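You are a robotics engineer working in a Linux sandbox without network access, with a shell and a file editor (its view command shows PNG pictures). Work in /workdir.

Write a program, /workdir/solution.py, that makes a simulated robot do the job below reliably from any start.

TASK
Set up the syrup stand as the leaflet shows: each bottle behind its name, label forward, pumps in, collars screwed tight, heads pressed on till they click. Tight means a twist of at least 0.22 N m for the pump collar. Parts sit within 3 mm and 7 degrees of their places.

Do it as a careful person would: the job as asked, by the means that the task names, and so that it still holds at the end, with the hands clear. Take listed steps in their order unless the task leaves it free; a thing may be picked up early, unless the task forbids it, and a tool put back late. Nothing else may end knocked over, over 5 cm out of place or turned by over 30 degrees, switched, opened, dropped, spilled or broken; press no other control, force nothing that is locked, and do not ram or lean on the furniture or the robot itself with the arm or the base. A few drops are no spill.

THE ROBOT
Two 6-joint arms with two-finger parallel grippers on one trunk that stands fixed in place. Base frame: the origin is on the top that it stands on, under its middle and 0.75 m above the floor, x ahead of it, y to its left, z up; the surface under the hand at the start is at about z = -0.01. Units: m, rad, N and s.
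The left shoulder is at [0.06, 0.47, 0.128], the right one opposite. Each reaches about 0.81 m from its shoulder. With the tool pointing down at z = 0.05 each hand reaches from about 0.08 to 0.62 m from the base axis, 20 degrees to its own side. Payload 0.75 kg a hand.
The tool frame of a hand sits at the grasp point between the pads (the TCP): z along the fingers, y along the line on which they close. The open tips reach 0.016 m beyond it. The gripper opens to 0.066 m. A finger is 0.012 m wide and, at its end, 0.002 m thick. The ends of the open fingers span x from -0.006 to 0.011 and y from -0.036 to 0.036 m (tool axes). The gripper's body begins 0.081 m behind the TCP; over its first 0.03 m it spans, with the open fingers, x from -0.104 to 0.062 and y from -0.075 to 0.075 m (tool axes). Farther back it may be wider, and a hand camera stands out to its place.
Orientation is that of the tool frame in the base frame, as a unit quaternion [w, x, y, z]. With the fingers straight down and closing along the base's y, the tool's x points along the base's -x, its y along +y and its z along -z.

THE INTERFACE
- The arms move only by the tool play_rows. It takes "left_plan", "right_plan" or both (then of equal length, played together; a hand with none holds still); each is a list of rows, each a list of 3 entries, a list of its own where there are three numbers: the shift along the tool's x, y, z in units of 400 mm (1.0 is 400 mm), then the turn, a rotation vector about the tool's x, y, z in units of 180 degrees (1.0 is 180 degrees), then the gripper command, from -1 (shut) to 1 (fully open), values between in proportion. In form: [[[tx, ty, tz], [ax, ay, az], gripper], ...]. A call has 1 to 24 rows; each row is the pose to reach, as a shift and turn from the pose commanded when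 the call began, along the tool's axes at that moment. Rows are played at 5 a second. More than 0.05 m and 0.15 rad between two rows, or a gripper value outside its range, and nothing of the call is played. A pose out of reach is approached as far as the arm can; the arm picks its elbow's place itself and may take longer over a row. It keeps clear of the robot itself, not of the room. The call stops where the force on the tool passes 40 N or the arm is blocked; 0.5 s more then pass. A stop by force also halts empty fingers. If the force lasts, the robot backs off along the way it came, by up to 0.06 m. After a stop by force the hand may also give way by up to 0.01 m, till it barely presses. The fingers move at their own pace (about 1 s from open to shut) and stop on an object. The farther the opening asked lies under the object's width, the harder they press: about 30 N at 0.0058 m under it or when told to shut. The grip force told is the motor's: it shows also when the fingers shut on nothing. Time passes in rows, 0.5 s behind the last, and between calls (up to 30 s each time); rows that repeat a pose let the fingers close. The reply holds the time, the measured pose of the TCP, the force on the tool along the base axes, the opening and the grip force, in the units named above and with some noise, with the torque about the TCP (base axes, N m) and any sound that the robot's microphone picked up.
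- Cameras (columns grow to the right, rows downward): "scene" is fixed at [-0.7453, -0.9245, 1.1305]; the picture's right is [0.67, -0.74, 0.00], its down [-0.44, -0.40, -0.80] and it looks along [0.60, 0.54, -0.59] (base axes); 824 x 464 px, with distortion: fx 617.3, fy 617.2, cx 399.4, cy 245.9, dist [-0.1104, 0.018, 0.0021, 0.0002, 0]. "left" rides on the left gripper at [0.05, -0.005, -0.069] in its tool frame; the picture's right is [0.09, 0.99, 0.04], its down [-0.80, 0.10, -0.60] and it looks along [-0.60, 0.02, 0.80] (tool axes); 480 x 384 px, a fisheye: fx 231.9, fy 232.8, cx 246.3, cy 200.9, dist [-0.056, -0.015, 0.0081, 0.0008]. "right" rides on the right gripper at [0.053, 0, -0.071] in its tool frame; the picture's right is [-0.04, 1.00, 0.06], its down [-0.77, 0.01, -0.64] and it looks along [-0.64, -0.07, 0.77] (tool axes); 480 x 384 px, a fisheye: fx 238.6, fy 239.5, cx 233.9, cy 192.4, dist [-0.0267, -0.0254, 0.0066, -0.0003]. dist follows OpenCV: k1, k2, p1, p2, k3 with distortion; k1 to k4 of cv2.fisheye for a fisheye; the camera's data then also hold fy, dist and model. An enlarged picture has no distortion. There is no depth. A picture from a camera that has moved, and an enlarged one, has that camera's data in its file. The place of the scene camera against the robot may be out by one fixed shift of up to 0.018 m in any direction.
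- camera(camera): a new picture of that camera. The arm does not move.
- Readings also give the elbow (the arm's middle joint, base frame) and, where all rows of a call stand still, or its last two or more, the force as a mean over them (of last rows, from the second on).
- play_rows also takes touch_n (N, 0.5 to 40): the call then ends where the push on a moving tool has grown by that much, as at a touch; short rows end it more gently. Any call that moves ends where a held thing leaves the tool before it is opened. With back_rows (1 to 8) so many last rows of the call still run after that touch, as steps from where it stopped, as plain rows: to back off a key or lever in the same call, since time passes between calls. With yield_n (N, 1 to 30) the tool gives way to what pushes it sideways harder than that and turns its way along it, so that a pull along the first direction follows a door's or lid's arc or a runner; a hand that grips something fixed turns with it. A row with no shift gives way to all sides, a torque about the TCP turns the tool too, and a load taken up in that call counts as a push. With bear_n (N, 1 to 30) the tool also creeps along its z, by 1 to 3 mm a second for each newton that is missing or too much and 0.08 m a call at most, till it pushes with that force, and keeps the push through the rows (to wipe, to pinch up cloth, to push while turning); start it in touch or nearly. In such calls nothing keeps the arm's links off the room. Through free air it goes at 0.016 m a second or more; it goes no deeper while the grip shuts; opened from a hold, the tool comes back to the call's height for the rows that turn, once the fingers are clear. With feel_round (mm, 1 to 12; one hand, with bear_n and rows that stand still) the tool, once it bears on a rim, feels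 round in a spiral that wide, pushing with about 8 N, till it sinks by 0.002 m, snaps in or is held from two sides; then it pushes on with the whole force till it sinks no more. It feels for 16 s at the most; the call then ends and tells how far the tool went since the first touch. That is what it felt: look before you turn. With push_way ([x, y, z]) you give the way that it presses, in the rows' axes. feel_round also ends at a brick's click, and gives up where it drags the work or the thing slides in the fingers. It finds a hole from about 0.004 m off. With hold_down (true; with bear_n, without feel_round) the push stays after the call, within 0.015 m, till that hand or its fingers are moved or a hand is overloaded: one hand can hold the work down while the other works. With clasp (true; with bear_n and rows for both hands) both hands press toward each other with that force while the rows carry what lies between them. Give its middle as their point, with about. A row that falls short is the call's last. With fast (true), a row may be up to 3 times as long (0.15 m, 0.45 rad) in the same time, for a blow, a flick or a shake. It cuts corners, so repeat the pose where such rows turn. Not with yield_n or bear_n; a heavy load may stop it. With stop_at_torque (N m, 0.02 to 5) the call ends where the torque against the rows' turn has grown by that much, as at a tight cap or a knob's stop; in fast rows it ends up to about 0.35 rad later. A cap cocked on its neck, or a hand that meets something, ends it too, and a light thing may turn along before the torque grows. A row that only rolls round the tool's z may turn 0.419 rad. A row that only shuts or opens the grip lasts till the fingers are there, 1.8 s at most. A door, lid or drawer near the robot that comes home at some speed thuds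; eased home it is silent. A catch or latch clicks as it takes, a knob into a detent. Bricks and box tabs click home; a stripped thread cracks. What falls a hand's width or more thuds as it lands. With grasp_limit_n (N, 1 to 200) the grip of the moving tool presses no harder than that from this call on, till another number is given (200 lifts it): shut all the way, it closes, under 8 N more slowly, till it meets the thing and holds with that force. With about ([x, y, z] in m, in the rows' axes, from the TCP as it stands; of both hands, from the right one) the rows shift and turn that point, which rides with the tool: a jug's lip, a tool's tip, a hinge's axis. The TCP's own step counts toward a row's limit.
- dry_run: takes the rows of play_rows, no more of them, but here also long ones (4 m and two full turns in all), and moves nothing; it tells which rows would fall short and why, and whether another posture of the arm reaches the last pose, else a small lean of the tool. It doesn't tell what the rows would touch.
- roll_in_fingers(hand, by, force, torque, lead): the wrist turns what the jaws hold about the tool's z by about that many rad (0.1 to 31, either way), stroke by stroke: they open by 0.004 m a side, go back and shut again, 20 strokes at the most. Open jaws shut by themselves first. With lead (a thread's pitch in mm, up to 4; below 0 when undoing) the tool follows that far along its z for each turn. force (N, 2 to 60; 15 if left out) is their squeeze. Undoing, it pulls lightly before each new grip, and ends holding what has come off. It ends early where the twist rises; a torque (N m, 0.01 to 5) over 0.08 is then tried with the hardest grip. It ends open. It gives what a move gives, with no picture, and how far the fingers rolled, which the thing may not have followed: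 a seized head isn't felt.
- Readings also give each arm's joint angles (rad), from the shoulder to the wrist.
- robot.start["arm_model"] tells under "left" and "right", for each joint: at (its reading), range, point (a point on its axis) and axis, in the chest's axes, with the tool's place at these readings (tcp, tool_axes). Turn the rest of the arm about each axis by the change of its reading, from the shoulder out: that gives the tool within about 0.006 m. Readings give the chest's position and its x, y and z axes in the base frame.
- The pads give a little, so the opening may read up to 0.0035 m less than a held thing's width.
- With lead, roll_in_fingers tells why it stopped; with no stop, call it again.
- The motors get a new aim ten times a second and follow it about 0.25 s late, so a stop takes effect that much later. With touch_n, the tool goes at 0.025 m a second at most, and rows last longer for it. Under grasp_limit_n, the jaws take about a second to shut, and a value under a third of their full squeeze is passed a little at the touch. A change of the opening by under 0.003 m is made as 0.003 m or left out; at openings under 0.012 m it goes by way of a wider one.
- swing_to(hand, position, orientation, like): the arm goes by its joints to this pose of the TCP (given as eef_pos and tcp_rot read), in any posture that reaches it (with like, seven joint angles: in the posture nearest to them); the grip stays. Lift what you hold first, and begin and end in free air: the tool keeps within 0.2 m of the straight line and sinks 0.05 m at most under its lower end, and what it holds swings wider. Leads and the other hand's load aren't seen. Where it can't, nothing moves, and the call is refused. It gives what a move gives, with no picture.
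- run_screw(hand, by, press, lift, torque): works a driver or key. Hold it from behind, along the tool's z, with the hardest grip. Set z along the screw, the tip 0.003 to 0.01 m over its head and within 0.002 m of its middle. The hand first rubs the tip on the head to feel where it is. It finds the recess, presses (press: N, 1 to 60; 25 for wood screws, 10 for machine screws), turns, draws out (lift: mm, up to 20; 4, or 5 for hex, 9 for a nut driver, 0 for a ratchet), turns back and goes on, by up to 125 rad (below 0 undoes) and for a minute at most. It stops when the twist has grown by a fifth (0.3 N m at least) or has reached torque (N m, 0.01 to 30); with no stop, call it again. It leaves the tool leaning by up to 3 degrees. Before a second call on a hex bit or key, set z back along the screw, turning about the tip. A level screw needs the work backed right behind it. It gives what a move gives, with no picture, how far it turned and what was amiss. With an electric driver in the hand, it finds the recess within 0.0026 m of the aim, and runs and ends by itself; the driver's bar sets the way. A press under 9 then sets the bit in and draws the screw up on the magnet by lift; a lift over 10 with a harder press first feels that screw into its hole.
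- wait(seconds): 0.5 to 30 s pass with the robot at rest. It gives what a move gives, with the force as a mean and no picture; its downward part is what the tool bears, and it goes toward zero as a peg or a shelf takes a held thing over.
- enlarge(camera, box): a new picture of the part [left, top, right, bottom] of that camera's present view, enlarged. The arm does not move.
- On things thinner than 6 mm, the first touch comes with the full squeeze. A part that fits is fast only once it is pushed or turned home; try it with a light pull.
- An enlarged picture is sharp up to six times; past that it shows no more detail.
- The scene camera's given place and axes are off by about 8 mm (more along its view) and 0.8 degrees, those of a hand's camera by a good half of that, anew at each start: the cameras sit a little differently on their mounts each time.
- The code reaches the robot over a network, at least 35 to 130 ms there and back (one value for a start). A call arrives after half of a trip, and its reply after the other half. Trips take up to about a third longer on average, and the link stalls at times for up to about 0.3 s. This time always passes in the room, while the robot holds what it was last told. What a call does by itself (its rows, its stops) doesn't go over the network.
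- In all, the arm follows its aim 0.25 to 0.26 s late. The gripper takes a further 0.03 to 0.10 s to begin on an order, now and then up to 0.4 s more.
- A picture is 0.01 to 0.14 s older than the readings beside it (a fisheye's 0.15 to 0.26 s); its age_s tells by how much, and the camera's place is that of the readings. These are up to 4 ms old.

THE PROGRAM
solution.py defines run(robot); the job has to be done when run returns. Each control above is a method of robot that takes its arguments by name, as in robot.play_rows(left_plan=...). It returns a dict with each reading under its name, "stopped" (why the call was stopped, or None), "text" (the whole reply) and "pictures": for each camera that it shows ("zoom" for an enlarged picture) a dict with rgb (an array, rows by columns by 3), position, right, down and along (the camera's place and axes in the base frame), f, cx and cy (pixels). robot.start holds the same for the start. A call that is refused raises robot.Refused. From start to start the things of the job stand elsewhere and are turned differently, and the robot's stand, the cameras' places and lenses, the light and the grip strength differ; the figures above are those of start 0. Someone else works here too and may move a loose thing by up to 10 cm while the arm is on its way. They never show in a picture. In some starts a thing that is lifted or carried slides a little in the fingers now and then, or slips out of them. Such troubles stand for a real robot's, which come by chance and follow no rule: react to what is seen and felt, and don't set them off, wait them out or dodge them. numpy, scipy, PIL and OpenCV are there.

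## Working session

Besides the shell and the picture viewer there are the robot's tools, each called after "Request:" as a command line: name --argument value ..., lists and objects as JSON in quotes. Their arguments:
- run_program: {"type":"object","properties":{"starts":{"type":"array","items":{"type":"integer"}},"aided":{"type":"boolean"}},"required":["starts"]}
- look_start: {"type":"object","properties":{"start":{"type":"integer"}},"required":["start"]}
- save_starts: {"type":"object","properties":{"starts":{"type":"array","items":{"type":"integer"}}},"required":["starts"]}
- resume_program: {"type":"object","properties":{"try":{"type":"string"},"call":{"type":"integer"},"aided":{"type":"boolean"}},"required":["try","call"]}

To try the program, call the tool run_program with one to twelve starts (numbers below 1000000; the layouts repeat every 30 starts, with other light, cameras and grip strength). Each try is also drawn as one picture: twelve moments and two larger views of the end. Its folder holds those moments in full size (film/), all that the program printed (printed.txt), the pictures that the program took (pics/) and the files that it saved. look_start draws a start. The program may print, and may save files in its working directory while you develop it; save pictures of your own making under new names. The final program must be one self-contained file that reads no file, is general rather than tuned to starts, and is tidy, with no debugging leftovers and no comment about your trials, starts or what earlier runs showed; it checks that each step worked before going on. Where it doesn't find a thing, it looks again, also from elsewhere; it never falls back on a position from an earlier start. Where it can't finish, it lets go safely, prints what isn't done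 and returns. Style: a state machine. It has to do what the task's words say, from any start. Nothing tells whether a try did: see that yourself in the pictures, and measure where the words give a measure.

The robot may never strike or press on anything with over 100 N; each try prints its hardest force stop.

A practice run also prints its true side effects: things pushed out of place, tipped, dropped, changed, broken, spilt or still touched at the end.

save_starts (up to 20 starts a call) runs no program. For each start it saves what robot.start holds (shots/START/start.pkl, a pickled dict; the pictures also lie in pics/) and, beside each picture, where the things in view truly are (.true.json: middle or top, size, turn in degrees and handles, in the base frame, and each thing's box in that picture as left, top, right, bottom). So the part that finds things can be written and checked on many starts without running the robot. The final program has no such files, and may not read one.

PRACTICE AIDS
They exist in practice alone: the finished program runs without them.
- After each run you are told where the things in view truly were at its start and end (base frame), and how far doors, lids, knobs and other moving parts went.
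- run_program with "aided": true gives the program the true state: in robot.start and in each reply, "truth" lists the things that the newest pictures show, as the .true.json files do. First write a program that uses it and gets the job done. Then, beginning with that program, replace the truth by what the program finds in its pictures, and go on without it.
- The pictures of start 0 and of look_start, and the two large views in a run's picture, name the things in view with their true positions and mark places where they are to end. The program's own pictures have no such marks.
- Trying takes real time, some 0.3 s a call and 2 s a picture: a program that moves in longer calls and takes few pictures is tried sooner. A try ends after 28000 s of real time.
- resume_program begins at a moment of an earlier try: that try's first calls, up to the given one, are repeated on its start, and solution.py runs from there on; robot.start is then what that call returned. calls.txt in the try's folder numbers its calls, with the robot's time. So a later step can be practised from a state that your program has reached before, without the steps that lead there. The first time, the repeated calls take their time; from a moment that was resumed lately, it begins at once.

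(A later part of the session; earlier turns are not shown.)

Request:
run_program --starts '[30,32,33,34,36,39]' --aided true

```text
start 30: the program ran to its end; ended at 1861 s after 1015 calls; force stops 0; side effects: none; picture: runs/045_start30/film.png
truly, at the start (base frame, m): vanilla syrup bottle middle [0.169, 0.133, 0.046], turned -138.0 degrees; syrup pump middle [0.334, -0.319, 0.071], turned -47.0 degrees; cherry syrup bottle middle [0.423, 0.297, 0.046], turned 12.0 degrees; syrup pump middle [0.376, -0.348, 0.071], turned 18.0 degrees; mint syrup bottle middle [0.455, 0.148, 0.046], turned -90.0 degrees; syrup pump middle [0.417, -0.377, 0.071], turned -29.0 degrees; pump collar middle [0.313, 0.175, -0.002], turned -119.0 degrees; pump head middle [0.271, -0.2, 0.0], turned 152.0 degrees; pump collar middle [0.248, 0.109, -0.002], turned -18.0 degrees; pump head middle [0.188, -0.111, 0.0], turned -100.0 degrees; pump collar middle [0.236, 0.015, -0.002], turned -126.0 degrees; pump head middle [0.152, -0.163, 0.0], turned -98.0 degrees; syrup stand middle [0.357, -0.042, 0.005], turned -102.0 degrees; syrup stand leaflet middle [0.562, -0.066, 0.123], turned -100.0 degrees; pump holder middle [0.376, -0.348, 0.046], turned -35.0 degrees; wooden hopper lid middle [0.377, 0.405, 0.0], turned -111.0 degrees
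truly, at the end (base frame, m): vanilla syrup bottle middle [0.382, 0.03, 0.056], turned -104.0 degrees; syrup pump middle [0.381, 0.031, 0.082], turned 14.0 degrees; cherry syrup bottle middle [0.366, -0.043, 0.056], turned -104.0 degrees; syrup pump middle [0.366, -0.043, 0.082], turned 72.0 degrees; mint syrup bottle middle [0.349, -0.118, 0.056], turned -104.0 degrees; syrup pump middle [0.349, -0.118, 0.082], turned -29.0 degrees; pump collar middle [0.382, 0.03, 0.109], turned 16.0 degrees; pump head middle [0.352, -0.041, 0.153], turned -102.0 degrees; pump collar middle [0.366, -0.043, 0.109], turned 117.0 degrees; pump head middle [0.335, -0.115, 0.154], turned -102.0 degrees; pump collar middle [0.349, -0.118, 0.109], turned -76.0 degrees; pump head middle [0.368, 0.035, 0.153], turned -109.0 degrees; pump holder middle [0.376, -0.348, 0.046], turned -35.0 degrees; copper grounds spout middle [0.296, 0.534, 0.009], turned -136.0 degrees; timer knob middle [0.34, 0.481, -0.001], turned -116.0 degrees; wooden hopper lid middle [0.377, 0.405, 0.0], turned -111.0 degrees
210 the left arm was stopped: stopped in row 6 (left hand): the held thing left the tool; the 
Setback: the left arm was stopped: stopped in row 6 (left hand): the held thing left the tool; the commanded pose is now the measured one.
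388 the held thing left the tool
Setback: the held thing left the tool.
764 the held thing left the tool
Setback: the held thing left the tool.
822 the head doesn't sit right
Setback: the head doesn't sit right.
The syrup stand is set up.

start 32: the program ran to its end; ended at 3163 s after 1483 calls; force stops 0; side effects: none; picture: runs/045_start32/film.png
truly, at the start (base frame, m): vanilla syrup bottle middle [0.142, 0.277, 0.05], turned 160.0 degrees; syrup pump middle [0.243, -0.247, 0.076], turned 25.0 degrees; cherry syrup bottle middle [0.375, 0.115, 0.05], turned -119.0 degrees; syrup pump middle [0.292, -0.267, 0.076], turned 0.0 degrees; mint syrup bottle middle [0.082, 0.083, 0.05], turned -101.0 degrees; syrup pump middle [0.341, -0.287, 0.076], turned 36.0 degrees; pump collar middle [0.247, 0.125, 0.0], turned -93.0 degrees; pump head middle [0.19, -0.029, 0.002], turned 3.0 degrees; pump collar middle [0.203, 0.033, 0.0], turned -92.0 degrees; pump head middle [0.174, -0.174, 0.002], turned -82.0 degrees; pump collar middle [0.161, -0.111, 0.0], turned -142.0 degrees; pump head middle [0.035, -0.121, 0.002], turned -135.0 degrees; pump holder middle [0.292, -0.267, 0.049], turned -22.0 degrees; syrup stand middle [0.298, -0.052, 0.007], turned -94.0 degrees; syrup stand leaflet middle [0.52, -0.068, 0.124], turned -94.0 degrees; wooden hopper lid middle [0.227, 0.379, 0.001], turned -73.0 degrees
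truly, at the end (base frame, m): vanilla syrup bottle middle [0.311, 0.027, 0.06], turned -95.0 degrees; syrup pump middle [0.311, 0.026, 0.087], turned 71.0 degrees; cherry syrup bottle middle [0.306, -0.052, 0.06], turned -96.0 degrees; syrup pump middle [0.306, -0.052, 0.087], turned 15.0 degrees; mint syrup bottle middle [0.3, -0.13, 0.06], turned -95.0 degrees; syrup pump middle [0.3, -0.131, 0.087], turned 6.0 degrees; pump collar middle [0.3, -0.13, 0.115], turned -104.0 degrees; pump head middle [0.286, -0.13, 0.161], turned -94.0 degrees; pump collar middle [0.306, -0.052, 0.115], turned 165.0 degrees; pump head middle [0.292, -0.052, 0.161], turned -94.0 degrees; pump collar middle [0.311, 0.027, 0.115], turned -83.0 degrees; pump head middle [0.297, 0.027, 0.161], turned -94.0 degrees; wooden hopper lid middle [0.227, 0.379, 0.001], turned -73.0 degrees; rubber bellows middle [0.28, 0.525, 0.009], turned -72.0 degrees; timer knob middle [0.195, 0.473, 0.0], turned -70.0 degrees; pump holder middle [0.291, -0.267, 0.049], turned -22.0 degrees
217 the left arm was stopped: stopped in row 7 (left hand): the held thing left the tool; the 
Setback: the left arm was stopped: stopped in row 7 (left hand): the held thing left the tool; the commanded pose is now the measured one.
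370 the held thing left the tool
Setback: the held thing left the tool.
687 the held thing left the tool
Setback: the held thing left the tool.
841 the head is not where it was
Setback: the head is not where it was.
1062 no head can be brought to its place
Setback: no head can be brought to its place.
1143 no head can be brought to its place
Setback: no head can be brought to its place.
1220 no head can be brought to its place
Setback: no head can be brought to its place.
The syrup stand is set up.

start 33: the program ran to its end; ended at 1595 s after 882 calls; force stops 0; side effects: none; picture: runs/045_start33/film.png
truly, at the start (base frame, m): vanilla syrup bottle middle [0.29, 0.27, 0.053], turned -102.0 degrees; syrup pump middle [0.278, -0.299, 0.079], turned -62.0 degrees; cherry syrup bottle middle [0.173, 0.076, 0.053], turned -65.0 degrees; syrup pump middle [0.33, -0.314, 0.079], turned 72.0 degrees; mint syrup bottle middle [0.435, 0.22, 0.053], turned 38.0 degrees; syrup pump middle [0.382, -0.329, 0.079], turned -140.0 degrees; pump collar middle [0.278, 0.193, 0.001], turned -98.0 degrees; pump head middle [0.215, -0.071, 0.003], turned -138.0 degrees; pump collar middle [0.279, 0.103, 0.001], turned -103.0 degrees; pump head middle [0.325, -0.194, 0.003], turned -54.0 degrees; pump collar middle [0.271, 0.035, 0.001], turned -91.0 degrees; pump head middle [0.186, -0.19, 0.003], turned -119.0 degrees; syrup stand middle [0.392, -0.023, 0.009], turned -98.0 degrees; pump holder middle [0.33, -0.314, 0.052], turned -16.0 degrees; wooden hopper lid middle [0.332, 0.394, 0.003], turned -43.0 degrees; syrup stand leaflet middle [0.566, -0.135, 0.125], turned -96.0 degrees
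truly, at the end (base frame, m): vanilla syrup bottle middle [0.411, 0.056, 0.063], turned -99.0 degrees; syrup pump middle [0.4, -0.025, 0.091], turned -12.0 degrees; cherry syrup bottle middle [0.4, -0.025, 0.063], turned -99.0 degrees; syrup pump middle [0.39, -0.105, 0.091], turned 76.0 degrees; mint syrup bottle middle [0.39, -0.105, 0.063], turned -100.0 degrees; syrup pump middle [0.411, 0.056, 0.091], turned -132.0 degrees; pump collar middle [0.39, -0.105, 0.12], turned -148.0 degrees; pump head middle [0.397, 0.058, 0.167], turned -99.0 degrees; pump collar middle [0.4, -0.025, 0.12], turned 40.0 degrees; pump head middle [0.375, -0.103, 0.167], turned -98.0 degrees; pump collar middle [0.411, 0.056, 0.12], turned -145.0 degrees; pump head middle [0.386, -0.023, 0.167], turned -97.0 degrees; pump holder middle [0.33, -0.314, 0.052], turned -17.0 degrees; timer knob middle [0.212, 0.438, 0.002], turned -136.0 degrees; rubber bellows middle [0.284, 0.529, 0.009], turned -89.0 degrees; wooden hopper lid middle [0.332, 0.394, 0.003], turned -43.0 degrees
367 the held thing left the tool
Setback: the held thing left the tool.
389 the collar is not where it was
Setback: the collar is not where it was.
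599 the right arm was stopped: out of reach
Setback: the right arm was stopped: out of reach.
764 the held thing left the tool
Setback: the held thing left the tool.
The syrup stand is set up.

start 34: the program ran to its end; ended at 1737 s after 948 calls; force stops 0; side effects: none; picture: runs/045_start34/film.png
truly, at the start (base frame, m): vanilla syrup bottle middle [0.313, 0.184, 0.053], turned -32.0 degrees; syrup pump middle [0.358, -0.399, 0.079], turned -163.0 degrees; cherry syrup bottle middle [0.486, 0.155, 0.053], turned -105.0 degrees; syrup pump middle [0.411, -0.395, 0.079], turned -2.0 degrees; mint syrup bottle middle [0.35, 0.305, 0.053], turned -113.0 degrees; syrup pump middle [0.464, -0.391, 0.079], turned -35.0 degrees; pump collar middle [0.205, 0.023, 0.002], turned -88.0 degrees; pump head middle [0.291, -0.12, 0.005], turned -85.0 degrees; pump collar middle [0.298, 0.024, 0.002], turned -122.0 degrees; pump head middle [0.244, -0.195, 0.005], turned -64.0 degrees; pump collar middle [0.247, -0.074, 0.002], turned -110.0 degrees; pump head middle [0.148, -0.089, 0.005], turned -128.0 degrees; syrup stand middle [0.399, -0.071, 0.01], turned -92.0 degrees; pump holder middle [0.411, -0.395, 0.052], turned 4.0 degrees; syrup stand leaflet middle [0.614, -0.077, 0.127], turned -93.0 degrees; finger guard middle [0.423, 0.374, 0.008], turned -133.0 degrees
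truly, at the end (base frame, m): vanilla syrup bottle middle [0.411, 0.008, 0.063], turned -93.0 degrees; syrup pump middle [0.411, 0.008, 0.091], turned 169.0 degrees; cherry syrup bottle middle [0.407, -0.071, 0.063], turned -94.0 degrees; mint syrup bottle middle [0.404, -0.15, 0.063], turned -94.0 degrees; syrup pump middle [0.404, -0.15, 0.091], turned -72.0 degrees; pump collar middle [0.404, -0.15, 0.119], turned 0.0 degrees; pump head middle [0.397, 0.008, 0.165], turned -90.0 degrees; pump collar middle [0.411, 0.008, 0.119], turned 137.0 degrees; pump head middle [0.392, -0.07, 0.165], turned -93.0 degrees; pump collar middle [0.407, -0.071, 0.119], turned 172.0 degrees; pump head middle [0.389, -0.15, 0.165], turned -92.0 degrees; copper grounds spout middle [0.285, 0.455, 0.013], turned -37.0 degrees; timer knob middle [0.234, 0.406, 0.003], turned -109.0 degrees; wooden hopper lid middle [0.33, 0.394, 0.004], turned -87.0 degrees; rubber bellows middle [0.346, 0.486, 0.011], turned -93.0 degrees; pump holder middle [0.411, -0.395, 0.052], turned 4.0 degrees
388 the held thing left the tool
Setback: the held thing left the tool.
647 the held thing left the tool
Setback: the held thing left the tool.
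The syrup stand is set up.

start 36: the program ran to its end; ended at 2139 s after 1106 calls; force stops 0; side effects: none; picture: runs/045_start36/film.png
truly, at the start (base frame, m): vanilla syrup bottle middle [0.379, 0.31, 0.049], turned 136.0 degrees; syrup pump middle [0.203, -0.265, 0.075], turned -84.0 degrees; cherry syrup bottle middle [0.14, 0.108, 0.049], turned -94.0 degrees; syrup pump middle [0.255, -0.27, 0.075], turned 100.0 degrees; mint syrup bottle middle [0.492, 0.168, 0.049], turned -47.0 degrees; syrup pump middle [0.307, -0.275, 0.075], turned -137.0 degrees; pump collar middle [0.298, 0.176, -0.001], turned -57.0 degrees; pump head middle [0.273, -0.066, 0.001], turned -97.0 degrees; pump collar middle [0.251, 0.091, -0.001], turned -72.0 degrees; pump head middle [0.38, -0.173, 0.001], turned -120.0 degrees; pump collar middle [0.25, -0.016, -0.001], turned -106.0 degrees; pump head middle [0.218, -0.157, 0.001], turned -68.0 degrees; syrup stand middle [0.392, -0.011, 0.006], turned -83.0 degrees; pump holder middle [0.255, -0.27, 0.048], turned -5.0 degrees; syrup stand leaflet middle [0.589, -0.097, 0.123], turned -96.0 degrees; wooden hopper lid middle [0.355, 0.392, 0.001], turned -66.0 degrees
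truly, at the end (base frame, m): vanilla syrup bottle middle [0.389, 0.069, 0.058], turned -84.0 degrees; syrup pump middle [0.389, 0.069, 0.086], turned -30.0 degrees; cherry syrup bottle middle [0.4, -0.009, 0.058], turned -84.0 degrees; syrup pump middle [0.4, -0.009, 0.086], turned 141.0 degrees; mint syrup bottle middle [0.409, -0.087, 0.058], turned -84.0 degrees; syrup pump middle [0.409, -0.087, 0.086], turned -126.0 degrees; pump collar middle [0.4, -0.009, 0.114], turned 132.0 degrees; pump head middle [0.385, -0.011, 0.159], turned -83.0 degrees; pump collar middle [0.389, 0.069, 0.114], turned 100.0 degrees; pump head middle [0.375, 0.067, 0.159], turned -84.0 degrees; pump collar middle [0.409, -0.087, 0.114], turned -35.0 degrees; pump head middle [0.395, -0.089, 0.159], turned -82.0 degrees; timer knob middle [0.258, 0.433, 0.0], turned -102.0 degrees; rubber bellows middle [0.31, 0.495, 0.007], turned -107.0 degrees; pump holder middle [0.255, -0.27, 0.048], turned -5.0 degrees; copper grounds spout middle [0.212, 0.545, 0.011], turned -67.0 degrees
388 the held thing left the tool
Setback: the held thing left the tool.
787 the held thing left the tool
Setback: the held thing left the tool.
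871 the head is not where it was
Setback: the head is not where it was.
The syrup stand is set up.

start 39: the program ran to its end; ended at 1275 s after 725 calls; force stops 0; side effects: none; picture: runs/045_start39/film.png
truly, at the start (base frame, m): vanilla syrup bottle middle [0.223, 0.15, 0.051], turned -75.0 degrees; syrup pump middle [0.277, -0.358, 0.076], turned 76.0 degrees; cherry syrup bottle middle [0.382, 0.115, 0.051], turned -24.0 degrees; syrup pump middle [0.319, -0.388, 0.076], turned 135.0 degrees; mint syrup bottle middle [0.375, 0.242, 0.051], turned 6.0 degrees; syrup pump middle [0.362, -0.418, 0.076], turned -57.0 degrees; pump collar middle [0.301, 0.138, 0.001], turned -122.0 degrees; pump head middle [0.216, -0.023, 0.003], turned -93.0 degrees; pump collar middle [0.29, -0.006, 0.001], turned -71.0 degrees; pump head middle [0.325, -0.269, 0.003], turned -90.0 degrees; pump collar middle [0.293, 0.065, 0.001], turned -53.0 degrees; pump head middle [0.215, -0.155, 0.003], turned -116.0 degrees; syrup stand middle [0.375, -0.071, 0.008], turned -94.0 degrees; pump holder middle [0.319, -0.388, 0.05], turned -35.0 degrees; syrup stand leaflet middle [0.573, -0.134, 0.125], turned -90.0 degrees; wooden hopper lid middle [0.317, 0.362, 0.003], turned -112.0 degrees
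truly, at the end (base frame, m): vanilla syrup bottle middle [0.389, 0.005, 0.06], turned -96.0 degrees; syrup pump middle [0.388, 0.005, 0.087], turned 147.0 degrees; cherry syrup bottle middle [0.383, -0.072, 0.06], turned -96.0 degrees; syrup pump middle [0.383, -0.073, 0.087], turned 176.0 degrees; mint syrup bottle middle [0.379, -0.149, 0.06], turned -94.0 degrees; syrup pump middle [0.38, -0.149, 0.088], turned -71.0 degrees; pump collar middle [0.383, -0.072, 0.115], turned 17.0 degrees; pump head middle [0.216, -0.023, 0.003], turned -93.0 degrees; pump collar middle [0.108, -0.067, 0.01], turned -89.0 degrees; pump head middle [0.325, -0.269, 0.003], turned -90.0 degrees; pump collar middle [0.389, 0.005, 0.115], turned -133.0 degrees; pump head middle [0.215, -0.155, 0.003], turned -116.0 degrees; pump holder middle [0.319, -0.388, 0.05], turned -35.0 degrees; rubber bellows middle [0.326, 0.463, 0.01], turned -110.0 degrees; timer knob middle [0.216, 0.437, 0.001], turned -85.0 degrees; copper grounds spout middle [0.299, 0.531, 0.011], turned -98.0 degrees
401 the held thing left the tool
Setback: the held thing left the tool.
639 the collar has slid in the fingers
Setback: the collar has slid in the fingers.
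655 the collar is not where it was
Setback: the collar is not where it was.
671 the collar has slid in the fingers
Setback: the collar has slid in the fingers.
686 the collar is not where it was
Setback: the collar is not where it was.
695 the collar is not where it was
Setback: the collar is not where it was.
708 the collar has slid in the fingers
Setback: the collar has slid in the fingers.
Not done: collar 3, head 1, head 2, head 3. Last trouble: the collar is not where it was.
```

```bash
cd /workdir && cat rng sq; ./rng 045_start30 760 850 190
```

```text
#!/bin/bash
# ./rng RUN a b [width]
awk -F'[][]' -v a=$2 -v b=$3 '$2>=a && $2<=b' /workdir/runs/$1/out.txt | /workdir/sq ${4:-170}
#!/bin/bash
# squeeze log lines
sed -E 's/ +/ /g; s/\[ /[/g; s/ \]/]/g; s/(^|[^0-9])0\./\1./g; s/np\.float64//g' | cut -c1-${1:-190}
[762] hold head 1.0 1.0 d [-.4 .2 -. -.3 -1.1 -.6] gap .0221 32.7 at [204.1 -114.4 5.8] -99.3 1.2 ([.188, -.111, .017], -100.0, 0, [.007, .027])
[764] DROPPED ([.155, -.16, .0], -115.0, 0, [-.01, .01])
[764] RECOVER 764 the held thing left the tool 85 1395.3
[773] measure head False .0 0 d [. . . .1 .1 -.] at [204. -114.3 -11.1] -100.3 ([.155, -.16, .0], -115.0, 0, [-.01, .01])
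[775] measure head False .0 0 d [. . . .1 .1 -.] at [204. -114.3 -11.1] -100.3 ([.155, -.16, .0], -115.0, 0, [-.01, .01])
[775] SEARCH 775 86 1416.3
[779] measure head False .51 33 d [-.5 3.9 -3.2 . -.2 8.8] at [125.5 -168.1 -13.4] -153.2 ([.118, -.155, .0], 23.0, 180, [-.01, .01])
[779] measure head False .42 21 d [-.5 3.9 -.9 -. -. 83.2] at [125.5 -168.1 -11.] 101.2 ([.118, -.155, .0], 23.0, 180, [-.01, .01])
[779] measure head 1 False .27 23 d [-21. 9. -. -. -. -89.6] at [108. -172.3 1.] -174.6 ([.118, -.155, .0], 23.0, 180, [-.01, .01])
[779] measure head 1 False .3 25 d [-13.6 -12.9 -. -. . 90.3] at [109.4 -175.7 1.] -174.7 ([.118, -.155, .0], 23.0, 180, [-.01, .01])
[779] measure head 1 False .38 27 d [6.4 22.8 -. -.1 .1 91.] at [135.4 -158.5 1.] -147.9 ([.118, -.155, .0], 23.0, 180, [-.01, .01])
[779] measure head 1 False .4 29 d [14.8 1.2 -. -.1 -.1 -86.4] at [137.8 -161.5 1.] -145.3 ([.118, -.155, .0], 23.0, 180, [-.01, .01])
[779] measure head 2 False .74 49 d [-.6 3.8 -. . -.1 5.5] at [125.4 -168.2 9.8] 165.9 ([.118, -.155, .0], 23.0, 180, [-.01, .01])
[779] measure head 2 False .39 21 d [.7 8.9 . . .1 77.9] at [126.7 -163.1 9.8] -41.8 ([.118, -.155, .0], 23.0, 180, [-.01, .01])
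[781] measure head False .52 35 d [-.8 2.7 -1.7 .2 . .5] at [125.2 -169.3 -11.9] -161.5 ([.118, -.155, .0], 23.0, 180, [-.01, .01])
[781] measure head False .62 30 d [-1.6 2.8 -3.8 .2 -. 67.7] at [124.4 -169.2 -14.] 85.7 ([.118, -.155, .0], 23.0, 180, [-.01, .01])
[781] measure head 1 False .35 27 d [-17. 7.2 -. -. -. -83.2] at [112. -174.1 1.] -168.2 ([.118, -.155, .0], 23.0, 180, [-.01, .01])
[781] measure head 1 False .25 20 d [-11.8 -12.5 . .1 -. 93.2] at [111.2 -175.2 1.1] -171.7 ([.118, -.155, .0], 23.0, 180, [-.01, .01])
[781] measure head 1 False .21 18 d [8.9 17. -. . . 89.2] at [137.9 -164.2 1.] -149.8 ([.118, -.155, .0], 23.0, 180, [-.01, .01])
[781] measure head 1 False .43 34 d [18.6 2.5 -. . -. -77.2] at [141.6 -160.3 1.] -136.2 ([.118, -.155, .0], 23.0, 180, [-.01, .01])
[781] measure head 2 True .84 58 d [-.7 2.5 -. .4 .1 4.9] at [125.3 -169.5 9.8] 1.4 ([.118, -.155, .0], 23.0, 180, [-.01, .01])
[781] measure head 2 False .46 29 d [-.7 2.5 -. .4 -.2 55.1] at [125.3 -169.5 9.8] 112.9 ([.118, -.155, .0], 23.0, 180, [-.01, .01])
[784] measure head False .59 48 d [1. 2.8 -4.5 -.1 -.1 2.3] at [127. -169.2 -14.6] -159.7 ([.118, -.155, .0], 23.0, 180, [-.01, .01])
[784] measure head False .49 37 d [1.1 2.8 -4.8 -.1 -.1 64.7] at [127.1 -169.2 -14.9] 82.7 ([.118, -.155, .0], 23.0, 180, [-.01, .01])
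[784] measure head 1 False .33 31 d [-19.7 6. -. -. . -90.3] at [109.3 -175.3 1.] -175.3 ([.118, -.155, .0], 23.0, 180, [-.01, .01])
[784] measure head 1 False .33 31 d [-13.6 -12.5 -. . . 89.7] at [109.3 -175.3 1.] -175.3 ([.118, -.155, .0], 23.0, 180, [-.01, .01])
[784] measure head 1 False .36 34 d [8.4 19.4 . . .1 91.6] at [137.4 -161.8 1.] -147.4 ([.118, -.155, .0], 23.0, 180, [-.01, .01])
[784] measure head 1 False .43 40 d [15.6 .3 -. -.1 . -86.4] at [138.6 -162.5 1.] -145.4 ([.118, -.155, .0], 23.0, 180, [-.01, .01])
[784] measure head 2 True .83 67 d [.5 .6 -. .3 -.2 .5] at [125.8 -168.9 9.8] -44.2 ([.118, -.155, .0], 23.0, 180, [-.01, .01])
[784] measure head 2 False .4 31 d [.3 3. -. -.2 -.3 64.9] at [126.3 -169. 9.8] -92.9 ([.118, -.155, .0], 23.0, 180, [-.01, .01])
[784] TAKE 784 head 0 .41 right [22. 30. .] [17. 30.] tipped 0 width .0244
[787] measure head True .83 53 d [1.7 -2. -.1 -. -.1 -9.3] at [169.3 -169. -10.6] -107.4 ([.155, -.16, .0], -115.0, 0, [-.01, .01])
[794] hold head .79 .79 d [-.8 .8 .1 -.5 .2 -.9] gap .0223 32.9 at [169.2 -169.9 7.4] -106.7 .6 ([.155, -.162, .018], -115.0, 0, [.008, .028])
[794] PLACE 794 101 1463.2
[797] measure pump True .9 93 d [.6 -.2 .6 .4 -.7 .] at [383.9 29.4 12.9] 33.3 ([.381, .031, .082], 14.0, 0, [.012, .153])
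[799] hold head .78 .78 d [. . -. .8 .1 1.2] gap .0223 33.4 at [382.2 29.2 164.4] -104.0 .3 ([.368, .036, .175], -111.0, 0, [.165, .185])
[809] lower 8 left .9 [-.7 .1 -.9 -.2 .4 -.1] [-2. -1. 6.] ([.368, .035, .159], -110.0, 1, [.148, .169])
[815] TEXT play_rows ['heard: snap']
[815] press True [-.5 .6 -1.6 -.7 .6 -.5] [9, 16, 15, 17, 20]
[818] PRESS 818 101 1492.0
[818] CHECK 818 101 1492.0
[819] measure head True .87 67 d [.9 . 2. 1. -1. -6.5] at [383.4 29.1 144.7] -109.2 ([.368, .035, .153], -109.0, 1, [.143, .164])
[822] measure head True .71 55 d [1.7 .5 .6 -.5 -1.5 -6.7] at [384.2 29.6 143.3] -109.4 ([.368, .035, .153], -109.0, 1, [.143, .164])
[822] RECOVER 822 the head doesn't sit right 101 1501.5
[826] PRESS 826 101 1506.9
[826] CHECK 826 101 1506.9
[827] measure head False .0 0 d [. . . . . .] at [382.5 29.1 142.7] -102.7 ([.368, .035, .153], -109.0, 1, [.143, .164])
[829] measure head True .7 55 d [1.1 .2 -5.3 -. -1.1 -.6] at [383.5 29.2 137.3] -103.3 ([.368, .035, .153], -109.0, 1, [.143, .164])
[829] ACCEPT head 0 [1.1 .2 -5.3 -. -1.1 -.6] ([.368, .035, .153], -109.0, 1, [.143, .164])
[829] TAKE 829 head 1 1.02 right [-88. 10. .] [17. 10.] tipped 0 width .0244
[834] measure head True .91 69 d [.3 -1.2 .5 -. . -.1] at [266.9 -214.4 -10.4] 151.8 ([.271, -.2, .0], 152.0, 0, [-.01, .01])
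[841] hold head 1.0 1.0 d [-.2 .8 -.7 . -.1 -.1] gap .0221 33.0 at [267.4 -215.5 7.9] 152.2 .6 ([.271, -.201, .018], 153.0, 0, [.008, .028])
[841] PLACE 841 102 1528.2
[845] measure pump True .89 85 d [2. 1.9 -.3 .3 -.9 .] at [369.6 -44.3 12.3] 17.9 ([.365, -.044, .082], 71.0, 0, [.012, .153])
[847] hold head 1.0 1.0 d [. . . -. -.4 .2] gap .0221 32.8 at [368. -43.6 164.6] -102.8 .3 ([.353, -.039, .174], -102.0, 1, [.164, .185])
```

```bash
cd /workdir && ./rng 045_start39 620 690 170
```

```text
[624] measure collar False .14 10 d [8.7 3.1 -1. -. -.1 -.] at [106.7 -84.9 -8.2] -.0 ([.106, -.08, .01], -90.0, 90, [-.013, .033])
[624] measure collar False .14 10 d [8.7 3.1 -1. -. -.1 -.] at [106.7 -84.9 -8.2] 180.0 ([.106, -.08, .01], -90.0, 90, [-.013, .033])
[624] measure collar 1 True .82 49 d [-8.3 -4.3 . -. -. 89.7] at [89.7 -84.3 9.8] 89.7 ([.106, -.08, .01], -90.0, 90, [-.013, .033])
[624] measure collar 1 True .82 49 d [-8.3 11.7 . . -. -90.3] at [89.7 -84.3 9.8] 89.7 ([.106, -.08, .01], -90.0, 90, [-.013, .033])
[624] measure collar 2 False .19 23 d [8.4 4.9 -. -. . .] at [106.4 -83.1 8.9] -108.0 ([.106, -.08, .01], -90.0, 90, [-.013, .033])
[624] measure collar 2 False .19 23 d [8.4 4.9 -. -. . .] at [106.4 -83.1 8.9] 72.0 ([.106, -.08, .01], -90.0, 90, [-.013, .033])
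[626] measure collar False .25 17 d [2.7 4. .2 . -. -.] at [100.7 -84. -6.9] -.0 ([.106, -.08, .01], -90.0, 90, [-.013, .033])
[626] measure collar False .25 17 d [2.7 4. .2 . -. -.] at [100.7 -84. -6.9] 180.0 ([.106, -.08, .01], -90.0, 90, [-.013, .033])
[626] measure collar 1 True .66 62 d [1.6 .4 -. . .7 .1] at [91.3 -83.9 9.8] 89.8 ([.106, -.08, .01], -90.0, 90, [-.013, .033])
[626] measure collar 1 True .66 62 d [1.6 .4 -. . .7 .1] at [91.3 -83.9 9.8] 89.8 ([.106, -.08, .01], -90.0, 90, [-.013, .033])
[626] measure collar 2 False .19 23 d [-1.1 4.3 . . -. .] at [96.9 -83.7 8.9] -31.5 ([.106, -.08, .01], -90.0, 90, [-.013, .033])
[626] measure collar 2 False .19 23 d [-1.1 4.3 . . -. .] at [96.9 -83.7 8.9] 148.5 ([.106, -.08, .01], -90.0, 90, [-.013, .033])
[629] measure collar False .18 12 d [-.1 4.6 4.5 . -. .] at [97.9 -83.4 -2.6] .0 ([.106, -.08, .01], -90.0, 90, [-.013, .033])
[629] measure collar False .18 12 d [-.1 4.6 4.5 . -. .] at [97.9 -83.4 -2.6] -180.0 ([.106, -.08, .01], -90.0, 90, [-.013, .033])
[629] measure collar 1 False .55 34 d [-1.5 .6 . -. -.5 -.4] at [89.8 -83.3 9.8] 89.4 ([.106, -.08, .01], -90.0, 90, [-.013, .033])
[629] measure collar 1 False .55 34 d [-1.5 .6 . -. -.5 -.4] at [89.8 -83.3 9.8] 89.4 ([.106, -.08, .01], -90.0, 90, [-.013, .033])
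[629] measure collar 2 False .24 28 d [4.6 4.6 . .1 -. -.] at [102.6 -83.4 8.9] -15.6 ([.106, -.08, .01], -90.0, 90, [-.013, .033])
[629] measure collar 2 False .24 28 d [4.6 4.6 . .1 -. -.] at [102.6 -83.4 8.9] 164.4 ([.106, -.08, .01], -90.0, 90, [-.013, .033])
[629] TAKE 629 collar None 1.02 right [-. -39. -.] [165. 52.] tipped 1 width .0338
[632] measure collar 1 True .6 37 d [-.8 -.9 -. -. .1 .7] at [90.6 -84.9 9.8] 90.5 ([.106, -.08, .01], -90.0, 90, [-.013, .033])
[639] hold collar .84 .86 d [-1.4 .1 4.1 -. -1.9 .] gap .0329 28.8 at [90.8 -84.6 22.6] 90.4 88.3 ([.107, -.081, .028], -89.0, 90, [.006, .05])
[639] RECOVER 639 the collar has slid in the fingers 71 1122.6
[639] PUT_BACK 639 71 1122.6
[648] lower 9 left 5.0 [.1 -.6 -5. -1. -.1 .3] [-1. -2. 10.] ([.107, -.081, .01], -93.0, 89, [-.012, .032])
[651] TAKE 651 collar None .94 right [-179. 49. -1.] [-. -42.] tipped 1 width .0338
[655] measure collar 1 False .48 42 d [3.3 5.1 -.1 -. . -.1] at [93.8 -79.5 10.] 91.3 ([.106, -.075, .01], -90.0, 90, [-.014, .034])
[655] RECOVER 655 the collar is not where it was 72 1150.9
[660] measure collar 1 True .77 48 d [-. 5. -. -. -.8 -.4] at [90.4 -79.2 9.8] 90.7 ([.106, -.075, .01], -90.0, 90, [-.014, .034])
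[660] TAKE 660 collar None .81 right [. -38. 1.] [165. 52.] tipped 1 width .0338
[663] measure collar 1 True .61 38 d [.7 .9 . -. .4 .7] at [91.2 -78.2 9.8] 91.4 ([.106, -.075, .01], -90.0, 90, [-.014, .034])
[671] hold collar .74 .85 d [-3.1 . 4. -. -1.8 .] gap .0325 29.3 at [91.2 -78.1 22.] 91.4 88.4 ([.107, -.074, .027], -90.0, 90, [.003, .051])
[671] RECOVER 671 the collar has slid in the fingers 73 1174.6
[671] PUT_BACK 671 73 1174.6
[679] lower 8 left 5.0 [.1 -.3 -5. -.4 -.2 .5] [1. -. 12.] ([.107, -.074, .01], -92.0, 88, [-.015, .034])
[682] TAKE 682 collar None .75 right [-179. 49. -2.] [-. -42.] tipped 1 width .0338
[686] measure collar 1 False .52 46 d [2.4 -.5 -.1 . -.1 .2] at [93.6 -78.5 9.9] 91.5 ([.107, -.074, .01], -91.0, 90, [-.014, .034])
[686] RECOVER 686 the collar is not where it was 75 1200.8
```

```bash
cd /workdir && ./rng 045_start32 687 1400 150 | grep -v "False" | grep -v -E "pump|PRESS|CHECK|press|TEXT" | head -70
```

```text
[687] DROPPED ([.23, -.049, .002], -157.0, 180, [-.009, .012])
[687] RECOVER 687 the held thing left the tool 80 1262.1
[698] SEARCH 698 80 1285.5
[723] SEARCH 723 121 1385.2
[762] SEARCH 762 166 1516.4
[835] TAKE 835 head 0 .81 right [-15. 20. .] [26. 20.] tipped 0 width .0244
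[841] RECOVER 841 the head is not where it was 208 1692.3
[848] SEARCH 848 208 1706.0
[853] measure head True .86 66 d [1.4 4.1 -.3 .1 -. 4.2] at [123.4 -115.9 -7.9] -145.8 ([.12, -.106, .002], -146.0, 0, [-.009, .012])
[880] SEARCH 880 252 1816.1
[918] SEARCH 918 292 1945.0
[992] TAKE 992 head 0 .94 left [-86. 20. .] [-34. 20.] tipped 0 width .0244
[998] measure head True .92 69 d [.6 -1. 1.2 -.1 .1 .] at [124. -116.9 -6.7] -145.8 ([.12, -.106, .002], -146.0, 0, [-.009, .012])
[1004] hold head 1.0 1.0 d [-.6 -. -1.1 -. .1 -.2] gap .0232 33.5 at [124.2 -117.6 11.7] -145.8 .0 ([.12, -.106, .02], -146.0, 0, [.01, .03])
[1004] PLACE 1004 337 2135.5
[1010] hold head 1.0 1.0 d [-. -. .1 -.2 -.6 -.3] gap .0232 33.0 at [305.1 29.3 174.6] -93.5 .5 ([.297, .028, .184], -94.0, 0, [.173, .194])
[1018] lower 7 left .7 [-.3 1. -.7 1.1 .5 .2] [1. -5. 14.] ([.297, .028, .166], -94.0, 1, [.155, .177])
[1028] measure head True .81 62 d [.6 -.7 1.1 -. -1.1 .1] at [305.8 28.6 152.6] -93.5 ([.297, .027, .161], -94.0, 0, [.151, .172])
[1028] ACCEPT head 0 [.6 -.7 1.1 -. -1.1 .1] ([.297, .027, .161], -94.0, 0, [.151, .172])
[1028] TAKE 1028 head 1 1.02 right [-22. 10. -.] [-34. 10.] tipped 0 width .0244
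[1033] measure head True .93 71 d [.1 .6 -.3 -.1 -.1 .] at [183.6 -169.6 -7.3] -82.1 ([.174, -.174, .002], -82.0, 0, [-.009, .012])
[1040] hold head 1.0 1.0 d [.5 . -.2 -.1 -.3 -.9] gap .0232 33.1 at [183.8 -170.3 11.2] -81.2 .5 ([.174, -.174, .02], -82.0, 0, [.01, .031])
[1040] PLACE 1040 338 2184.1
[1045] hold head .9 .9 d [. -. -. -.2 -.6 -.2] gap .0232 33.5 at [300.8 -48.6 176.9] -93.6 .6 ([.292, -.05, .186], -94.0, 1, [.175, .196])
[1052] lower 6 left .7 [-.2 .1 -.7 -.7 .4 -.3] [3. 5. 11.] ([.292, -.051, .167], -94.0, 1, [.156, .178])
[1062] measure head True .84 64 d [.2 -.2 1.1 1.3 -.8 .1] at [301.1 -49.7 153.6] -93.6 ([.292, -.052, .161], -94.0, 1, [.151, .172])
[1062] ACCEPT head 1 [.2 -.2 1.1 1.3 -.8 .1] ([.292, -.052, .161], -94.0, 1, [.151, .172])
[1062] RECOVER 1062 no head can be brought to its place 338 2209.6
[1066] SEARCH 1066 338 2214.6
[1143] RECOVER 1143 no head can be brought to its place 379 2383.6
[1147] SEARCH 1147 379 2392.2
[1220] RECOVER 1220 no head can be brought to its place 421 2550.9
[1220] SEARCH 1220 421 2550.9
[1295] measure head 2 True .76 60 d [1.1 -3.3 -. .2 -.3 -7.2] at [219.1 -33.3 13.1] 29.3 ([.23, -.049, .002], -157.0, 180, [-.009, .012])
[1300] measure head 2 True .79 62 d [1.4 -.9 -. -.2 -.2 -.2] at [220.5 -34.1 13.1] -35.7 ([.23, -.049, .002], -157.0, 180, [-.009, .012])
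[1300] TAKE 1300 head None .05 left [143. -38. -.] [53. -38.] tipped 2 width .0244
[1306] measure head 2 True .7 50 d [-1.2 -1.8 -. -.2 . .2] at [219.3 -35.9 13.1] -74.5 ([.23, -.049, .002], -157.0, 180, [-.009, .012])
[1313] hold head .8 .8 d [.9 -. -3. .2 1.3 -.5] gap .0232 33.1 at [217.1 -38.1 34.9] -118.0 178.3 ([.228, -.052, .021], -157.0, 180, [.011, .031])
[1313] PLACE 1313 495 2790.8
[1319] hold head .88 .88 d [-2.8 -. 3.4 -1.3 2.2 1.4] gap .023 33.5 at [160.2 81.8 39.] 167.3 177.4 ([.152, .076, .025], 111.0, 179, [.014, .035])
[1324] lower 5 left 13.0 [.3 2.6 -13. .8 -.7 -.5] [-1. 4. 16.] ([.152, .072, .002], 113.0, 180, [-.009, .012])
[1328] SEARCH 1328 495 2824.3
[1332] measure head 2 True .81 66 d [4.2 3. -. -.2 -. 4.5] at [160.2 77. 13.1] -76.8 ([.152, .072, .002], 113.0, 180, [-.009, .012])
[1334] measure head True .87 66 d [5.1 4. -3.5 -.1 -.1 4.3] at [161.1 78. -11.1] -67.7 ([.152, .072, .002], 113.0, 180, [-.009, .012])
[1334] measure head 2 True .87 69 d [.1 .8 -. .1 -.2 .2] at [160.3 77.9 13.1] 55.9 ([.152, .072, .002], 113.0, 180, [-.009, .012])
[1337] measure head 2 True .82 62 d [-1.3 -1. -. -. .3 .1] at [159. 76.9 13.1] -143.5 ([.152, .072, .002], 113.0, 180, [-.009, .012])
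[1337] TAKE 1337 head None 1.02 left [173. -38. .] [-150. 52.] tipped 2 width .0244
[1340] measure head 2 True .71 55 d [.7 -.1 . -. -. -.3] at [159.7 76.8 13.1] -96.2 ([.152, .072, .002], 113.0, 180, [-.009, .012])
[1346] hold head .94 .94 d [.6 -. -.8 -.3 2.5 .5] gap .023 33.0 at [158.7 76.8 32.2] 41.3 177.6 ([.151, .072, .021], 112.0, 180, [.01, .031])
[1346] PLACE 1346 510 2872.2
[1350] hold head .84 .84 d [-.6 .4 1.1 -.3 -1.3 .7] gap .023 33.2 at [127.6 43.4 35.5] 90.9 88.6 ([.13, .034, .047], 118.0, 87, [.017, .077])
[1358] lower 8 left 9.8 [.5 .8 -9.8 .4 -.6 -.2] [-2. 9. 15.] ([.13, .034, .016], 119.0, 88, [-.014, .045])
[1362] SEARCH 1362 510 2898.1
[1368] measure head 1 True .79 71 d [14.5 2.8 . -.3 -. -91.9] at [137.7 36.3 4.] 27.1 ([.143, .018, .0], -37.0, 87, [-.018, .019])
[1368] measure head 1 True .79 71 d [1. 17.8 . -.1 .3 88.1] at [137.7 36.3 4.] 27.1 ([.143, .018, .0], -37.0, 87, [-.018, .019])
[1371] measure head 1 True .91 86 d [-.3 -.2 . .1 -.2 -.] at [137.4 36.1 4.] 27.2 ([.143, .018, .0], -37.0, 87, [-.018, .019])
[1371] measure head 1 True .91 86 d [-.3 -.3 . .1 -.2 -.] at [137.4 36.1 4.] 27.2 ([.143, .018, .0], -37.0, 87, [-.018, .019])
[1371] TAKE 1371 head None .31 left [40. 12. -.] [-140. 12.] tipped 1 width .0244
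[1375] measure head 1 True .77 67 d [-.2 .1 .2 -.7 .5 .2] at [137.3 36.2 4.2] 27.6 ([.143, .018, .0], -37.0, 87, [-.018, .019])
[1381] hold head .97 .97 d [1.3 -.1 -2.2 .9 1.1 .6] gap .0221 32.9 at [137.4 33.3 23.7] 27.7 85.1 ([.143, .016, .019], -36.0, 87, [.001, .037])
[1381] PLACE 1381 527 2952.8
[1385] hold head .99 .99 d [-. -. . .5 -.3 .1] gap .0221 32.8 at [92.7 -85.8 34.9] -152.7 87.3 ([.096, -.068, .03], 136.0, 88, [.011, .048])
[1394] lower 9 left 11.2 [.3 1.9 -11.2 .5 -.1 -.] [. -. 11.] ([.096, -.07, .0], 143.0, 87, [-.018, .019])
[1398] SEARCH 1398 527 2983.0
```

```bash
cd /workdir && ./rng 045_start33 570 625 170 | grep -v False; cat tmp/v.py; cat tmp/w1.py
```

```text
[576] lower 9 left 10.5 [-.5 1.5 -10.5 .6 -.4 -.3] [-. 6. 13.] ([.137, -.003, .01], 120.0, 90, [-.009, .03])
[579] SEARCH 579 76 1049.2
[585] measure collar 1 True .86 81 d [7.4 -7.1 . .1 -. -59.6] at [149.4 -.8 10.7] -59.6 ([.139, -.007, .011], 120.0, 90, [-.012, .033])
[587] measure collar 1 True .78 73 d [-.3 -1.1 -. -.1 .1 .] at [149.1 -1.9 10.7] -59.5 ([.139, -.007, .011], 120.0, 90, [-.012, .033])
[590] measure collar 1 True .66 41 d [.6 .7 -. .4 -.7 -.] at [149.7 -1.2 10.7] -59.5 ([.139, -.007, .011], 120.0, 90, [-.012, .033])
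[590] TAKE 590 collar None .0 right [-150. -39. -.] [150. 52.] tipped 1 width .0338
[595] measure collar 1 True .77 48 d [-.1 -.5 -. .3 -.5 -.2] at [149.6 -1.7 10.7] -59.8 ([.139, -.007, .011], 120.0, 90, [-.012, .033])
[598] TEXT play_rows ['right hand out of reach, approached as far as the arm can: row 3 (row 3: the arm would meet the robo']
[599] RECOVER 599 the right arm was stopped: out of reach 81 1099.3
[604] TAKE 604 collar None .54 left [30. 16. -.] [-180. 16.] tipped 1 width .0338
[609] measure collar 1 True .71 65 d [.2 .5 .2 -.5 .9 .8] at [149.8 -1.1 10.8] -59.0 ([.139, -.007, .011], 120.0, 90, [-.012, .033])
[615] hold collar .83 .86 d [. -.2 -2. . -.6 .2] gap .0336 29.4 at [149.2 -.6 28.9] -59.2 91.1 ([.139, -.006, .028], 120.0, 90, [.005, .05])
[615] PLACE 615 86 1135.0
[620] hold collar .81 .81 d [.3 -. -.5 . -.4 .] gap .0336 29.2 at [132.4 -.1 42.2] 90.0 91.6 ([.137, -.001, .04], -92.0, 90, [.018, .063])
"""v.py RUN n n ... : montage of zoom views"""
import sys;sys.path.insert(0,'/workdir/dev')
from sol import *
ims=[]
for a in sys.argv[1:]:
    if not a.isdigit(): V,c=runviews('runs/'+a);continue
    v=V[int(a)];im=cv2.resize(bright(v.rgb),(360,360),interpolation=cv2.INTER_AREA);cv2.putText(im,a,(4,16),0,.55,(255,255,0),2);ims.append(im)
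while len(ims)>4 and len(ims)%4: ims.append(0*ims[0])
cv2.imwrite('tmp/a.png',np.vstack([np.hstack(ims[i:i+4]) for i in range(0,len(ims),4)])[...,::-1])
import sys,glob,numpy as np,cv2
from PIL import Image
rows=[]
for spec in sys.argv[1:]:
    r,n=spec.split(':');n=int(n)
    C=[l.split() for l in open(f'runs/{r}/calls.txt')];P=[int(c[0]) for c in C if c[3] in('camera','enlarge')]
    F=sorted(glob.glob(f'runs/{r}/pics/*.png'),key=lambda f:int(f.split('/')[-1].split('_')[0]))[-len(P):]
    i=min(range(len(P)),key=lambda k:abs(P[k]-n));t=[]
    for k in range(i-3,i+2):
        c=cv2.resize(np.array(Image.open(F[k]).convert('RGB')),(256,256));c=(c*(235/np.percentile(c,98))).clip(0,255).astype(np.uint8)
        cv2.putText(c,f'{r[9:]} {P[k]}',(4,18),0,.55,(255,0,0),2);t.append(c)
    rows.append(np.hstack(t))
Image.fromarray(np.vstack(rows)).save('tmp/a.png')
```

```bash
cd /workdir && ./rng 045_start32 698 1300 130 | grep -E "SEARCH|head 2|measure head (T|F)" | awk '{k=$1 $4; if ($2=="SEARCH" || !(k in s)) print; s[k]=1}' | cut -c1-110 | head -40; grep -a "would meet" runs/045_start33/out.txt | head; python3 - <<'E'
import pickle
L=pickle.load(open('/workdir/runs/045_start33/log.pkl','rb'))
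print([l for l in L[598][2]['text'].split('\n') if 'reach' in l or 'eef' in l])
E
python3 tmp/v.py 045_start32 1295 1300 1306 1334 045_start39 626 629 632 639 655 045_start30 787 794 829
```

```text
[698] measure head False .0 0 d [. . . -. -.1 -.] at [183.1 -15.1 -6.9] 2.9 ([.23, -.049, .002], -157.0, 180, 
[698] SEARCH 698 80 1285.5
[703] measure head False .28 21 d [-5.5 15.5 3.3 -.1 . -55.6] at [182.5 469.5 -4.3] 124.4 ([.23, -.049, .002],
[703] measure head 2 False .34 26 d [-4.4 15.5 -. -. -. -32.5] at [183.6 469.5 13.1] 175.7 ([.23, -.049, .002]
[705] measure head False .32 24 d [-3.4 14.2 4.2 -.1 -.1 -15.] at [184.6 468.2 -3.4] 165.0 ([.23, -.049, .002]
[705] measure head 2 False .31 26 d [-1. 13.1 -. -.1 -.1 68.] at [187. 467.1 13.1] 128.2 ([.23, -.049, .002], 
[708] measure head False .3 23 d [2.3 14.5 -1.3 -.1 -. 5.8] at [114.3 366.5 -8.9] 89.8 ([.23, -.049, .002], -1
[708] measure head 2 False .38 29 d [6.1 13.2 . .1 -.1 7.3] at [118.1 365.2 13.1] -1.1 ([.23, -.049, .002], -1
[710] measure head False .24 19 d [7.7 12.7 -1.3 .1 -. 6.9] at [119.7 364.7 -8.9] 90.9 ([.23, -.049, .002], -1
[710] measure head 2 False .31 24 d [1.3 13.7 . . . 4.2] at [113.3 365.7 13.1] 157.2 ([.23, -.049, .002], -157
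[712] measure head False .24 19 d [4.5 17.7 1.4 . -. -85.] at [154.5 365.7 -6.2] 179.0 ([.23, -.049, .002], -1
[712] measure head 2 False .22 18 d [8.1 7.2 . . -. -82.3] at [158.1 355.2 13.1] 147.2 ([.23, -.049, .002], -1
[714] measure head False .29 23 d [-4.1 14.2 -1.7 . -. 3.3] at [145.9 362.2 -9.3] -92.7 ([.23, -.049, .002], -
[714] measure head 2 False .19 15 d [-4.1 14.2 -. . -. -4.1] at [145.9 362.2 13.1] 117.2 ([.23, -.049, .002], 
[716] measure head False .19 16 d [4.7 -4.9 -.6 -. .1 -88.6] at [230.7 343.1 -8.2] 157.4 ([.23, -.049, .002], 
[716] measure head 2 False .16 13 d [-11.1 -1.9 . . . -24.9] at [214.9 346.1 13.1] -58.5 ([.23, -.049, .002], 
[718] measure head False .17 14 d [-1.5 -2.4 .8 . . -3.6] at [224.5 345.6 -6.8] -117.6 ([.23, -.049, .002], -1
[718] measure head 2 False .27 22 d [-11.2 -5.3 -. . -. -27.9] at [214.8 342.7 13.1] -143.2 ([.23, -.049, .002
[721] measure head False .22 17 d [-2.1 -4.5 -.1 -.1 -. 50.] at [229.9 -60.5 -7.7] -160.0 ([.23, -.049, .002],
[721] measure head 2 False .2 16 d [11.6 -6.2 . .1 .1 78.2] at [243.6 -62.2 13.1] 97.7 ([.23, -.049, .002], -1
[723] measure head False .22 18 d [7.6 5.5 .8 -. -.1 13.4] at [239.6 -50.5 -6.8] 163.4 ([.23, -.049, .002], -1
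[723] measure head 2 False .35 29 d [6.9 5. -. .1 . 24.6] at [238.9 -51. 13.1] 75.2 ([.23, -.049, .002], -157.
[723] SEARCH 723 121 1385.2
[738] measure head False .18 14 d [5.1 10.1 .7 .1 .1 74.6] at [193.1 462.1 -6.9] -105.4 ([.23, -.049, .002], -
[738] measure head 2 False .18 14 d [1.6 10.4 -. -. -. 67.] at [189.6 462.4 13.1] 120.9 ([.23, -.049, .002], -
[740] measure head False .21 16 d [-.9 13.3 -1.4 -. -.2 11.2] at [187.1 465.3 -9.] -168.8 ([.23, -.049, .002],
[740] measure head 2 False .2 17 d [-1.1 13.7 -. -. -. 65.] at [186.9 465.7 13.1] 88.6 ([.23, -.049, .002], -1
[743] measure head False .16 13 d [2.2 1. -. -. . -86.] at [220.2 345. -7.6] 136.0 ([.23, -.049, .002], -157.0
[743] measure head 2 False .18 14 d [-1.5 1.9 . . . 1.6] at [216.5 345.9 13.1] 78.5 ([.23, -.049, .002], -157.
[745] measure head False .21 17 d [6.6 -1. -1.2 . -. 14.] at [224.6 343. -8.8] -124.0 ([.23, -.049, .002], -15
[745] measure head 2 False .25 21 d [-5.2 -1.1 . -. . -7.5] at [212.8 342.9 13.1] -106.1 ([.23, -.049, .002], 
[748] measure head False .21 16 d [-3.2 -14.4 -1.4 -. -. 50.] at [370.8 -308.4 -9.] 110.0 ([.174, -.174, .002]
[748] measure head 2 False .2 16 d [1.2 1.6 -. .1 .1 -83.6] at [375.2 -292.4 13.1] -133.7 ([.174, -.174, .002]
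[750] measure head False .14 11 d [-8.8 -11. -.4 . -. 87.6] at [365.2 -305. -8.] 147.6 ([.174, -.174, .002], -
[750] measure head 2 False .2 17 d [-12.1 -8. . -. -.1 85.5] at [361.9 -302. 13.1] -89.0 ([.174, -.174, .002],
[754] measure head False .14 11 d [-5.8 13.1 .6 -. .1 7.2] at [120.2 361.1 -7.] 97.2 ([.23, -.049, .002], -157
[754] measure head 2 False .15 12 d [1.7 15.5 -. . -. 4.5] at [127.7 363.5 13.1] -23.3 ([.23, -.049, .002], -1
[756] measure head False .28 21 d [-6.5 14.3 -1.8 -.1 -.1 2.4] at [119.5 362.3 -9.4] 92.4 ([.23, -.049, .002],
[756] measure head 2 False .12 9 d [-2.1 12.3 -. . . 9.2] at [123.9 360.3 13.1] 117.8 ([.23, -.049, .002], -15
[759] measure head False .24 18 d [-3.3 15.5 -.6 -.1 -. -1.4] at [.7 363.5 -8.2] -91.4 ([.23, -.049, .002], -1
[598]   TEXT play_rows ['right hand out of reach, approached as far as the arm can: row 3 (row 3: the arm would meet the robo']
['left_eef_pos: [0.2486, 0.4272, 0.26]', 'right_eef_pos: [0.1419, -0.0155, 0.0354]', "right hand out of reach, approached as far as the arm can: row 3 (row 3: the arm would meet the robot's body; short by 0.005 m and 0.0 rad)"]
```

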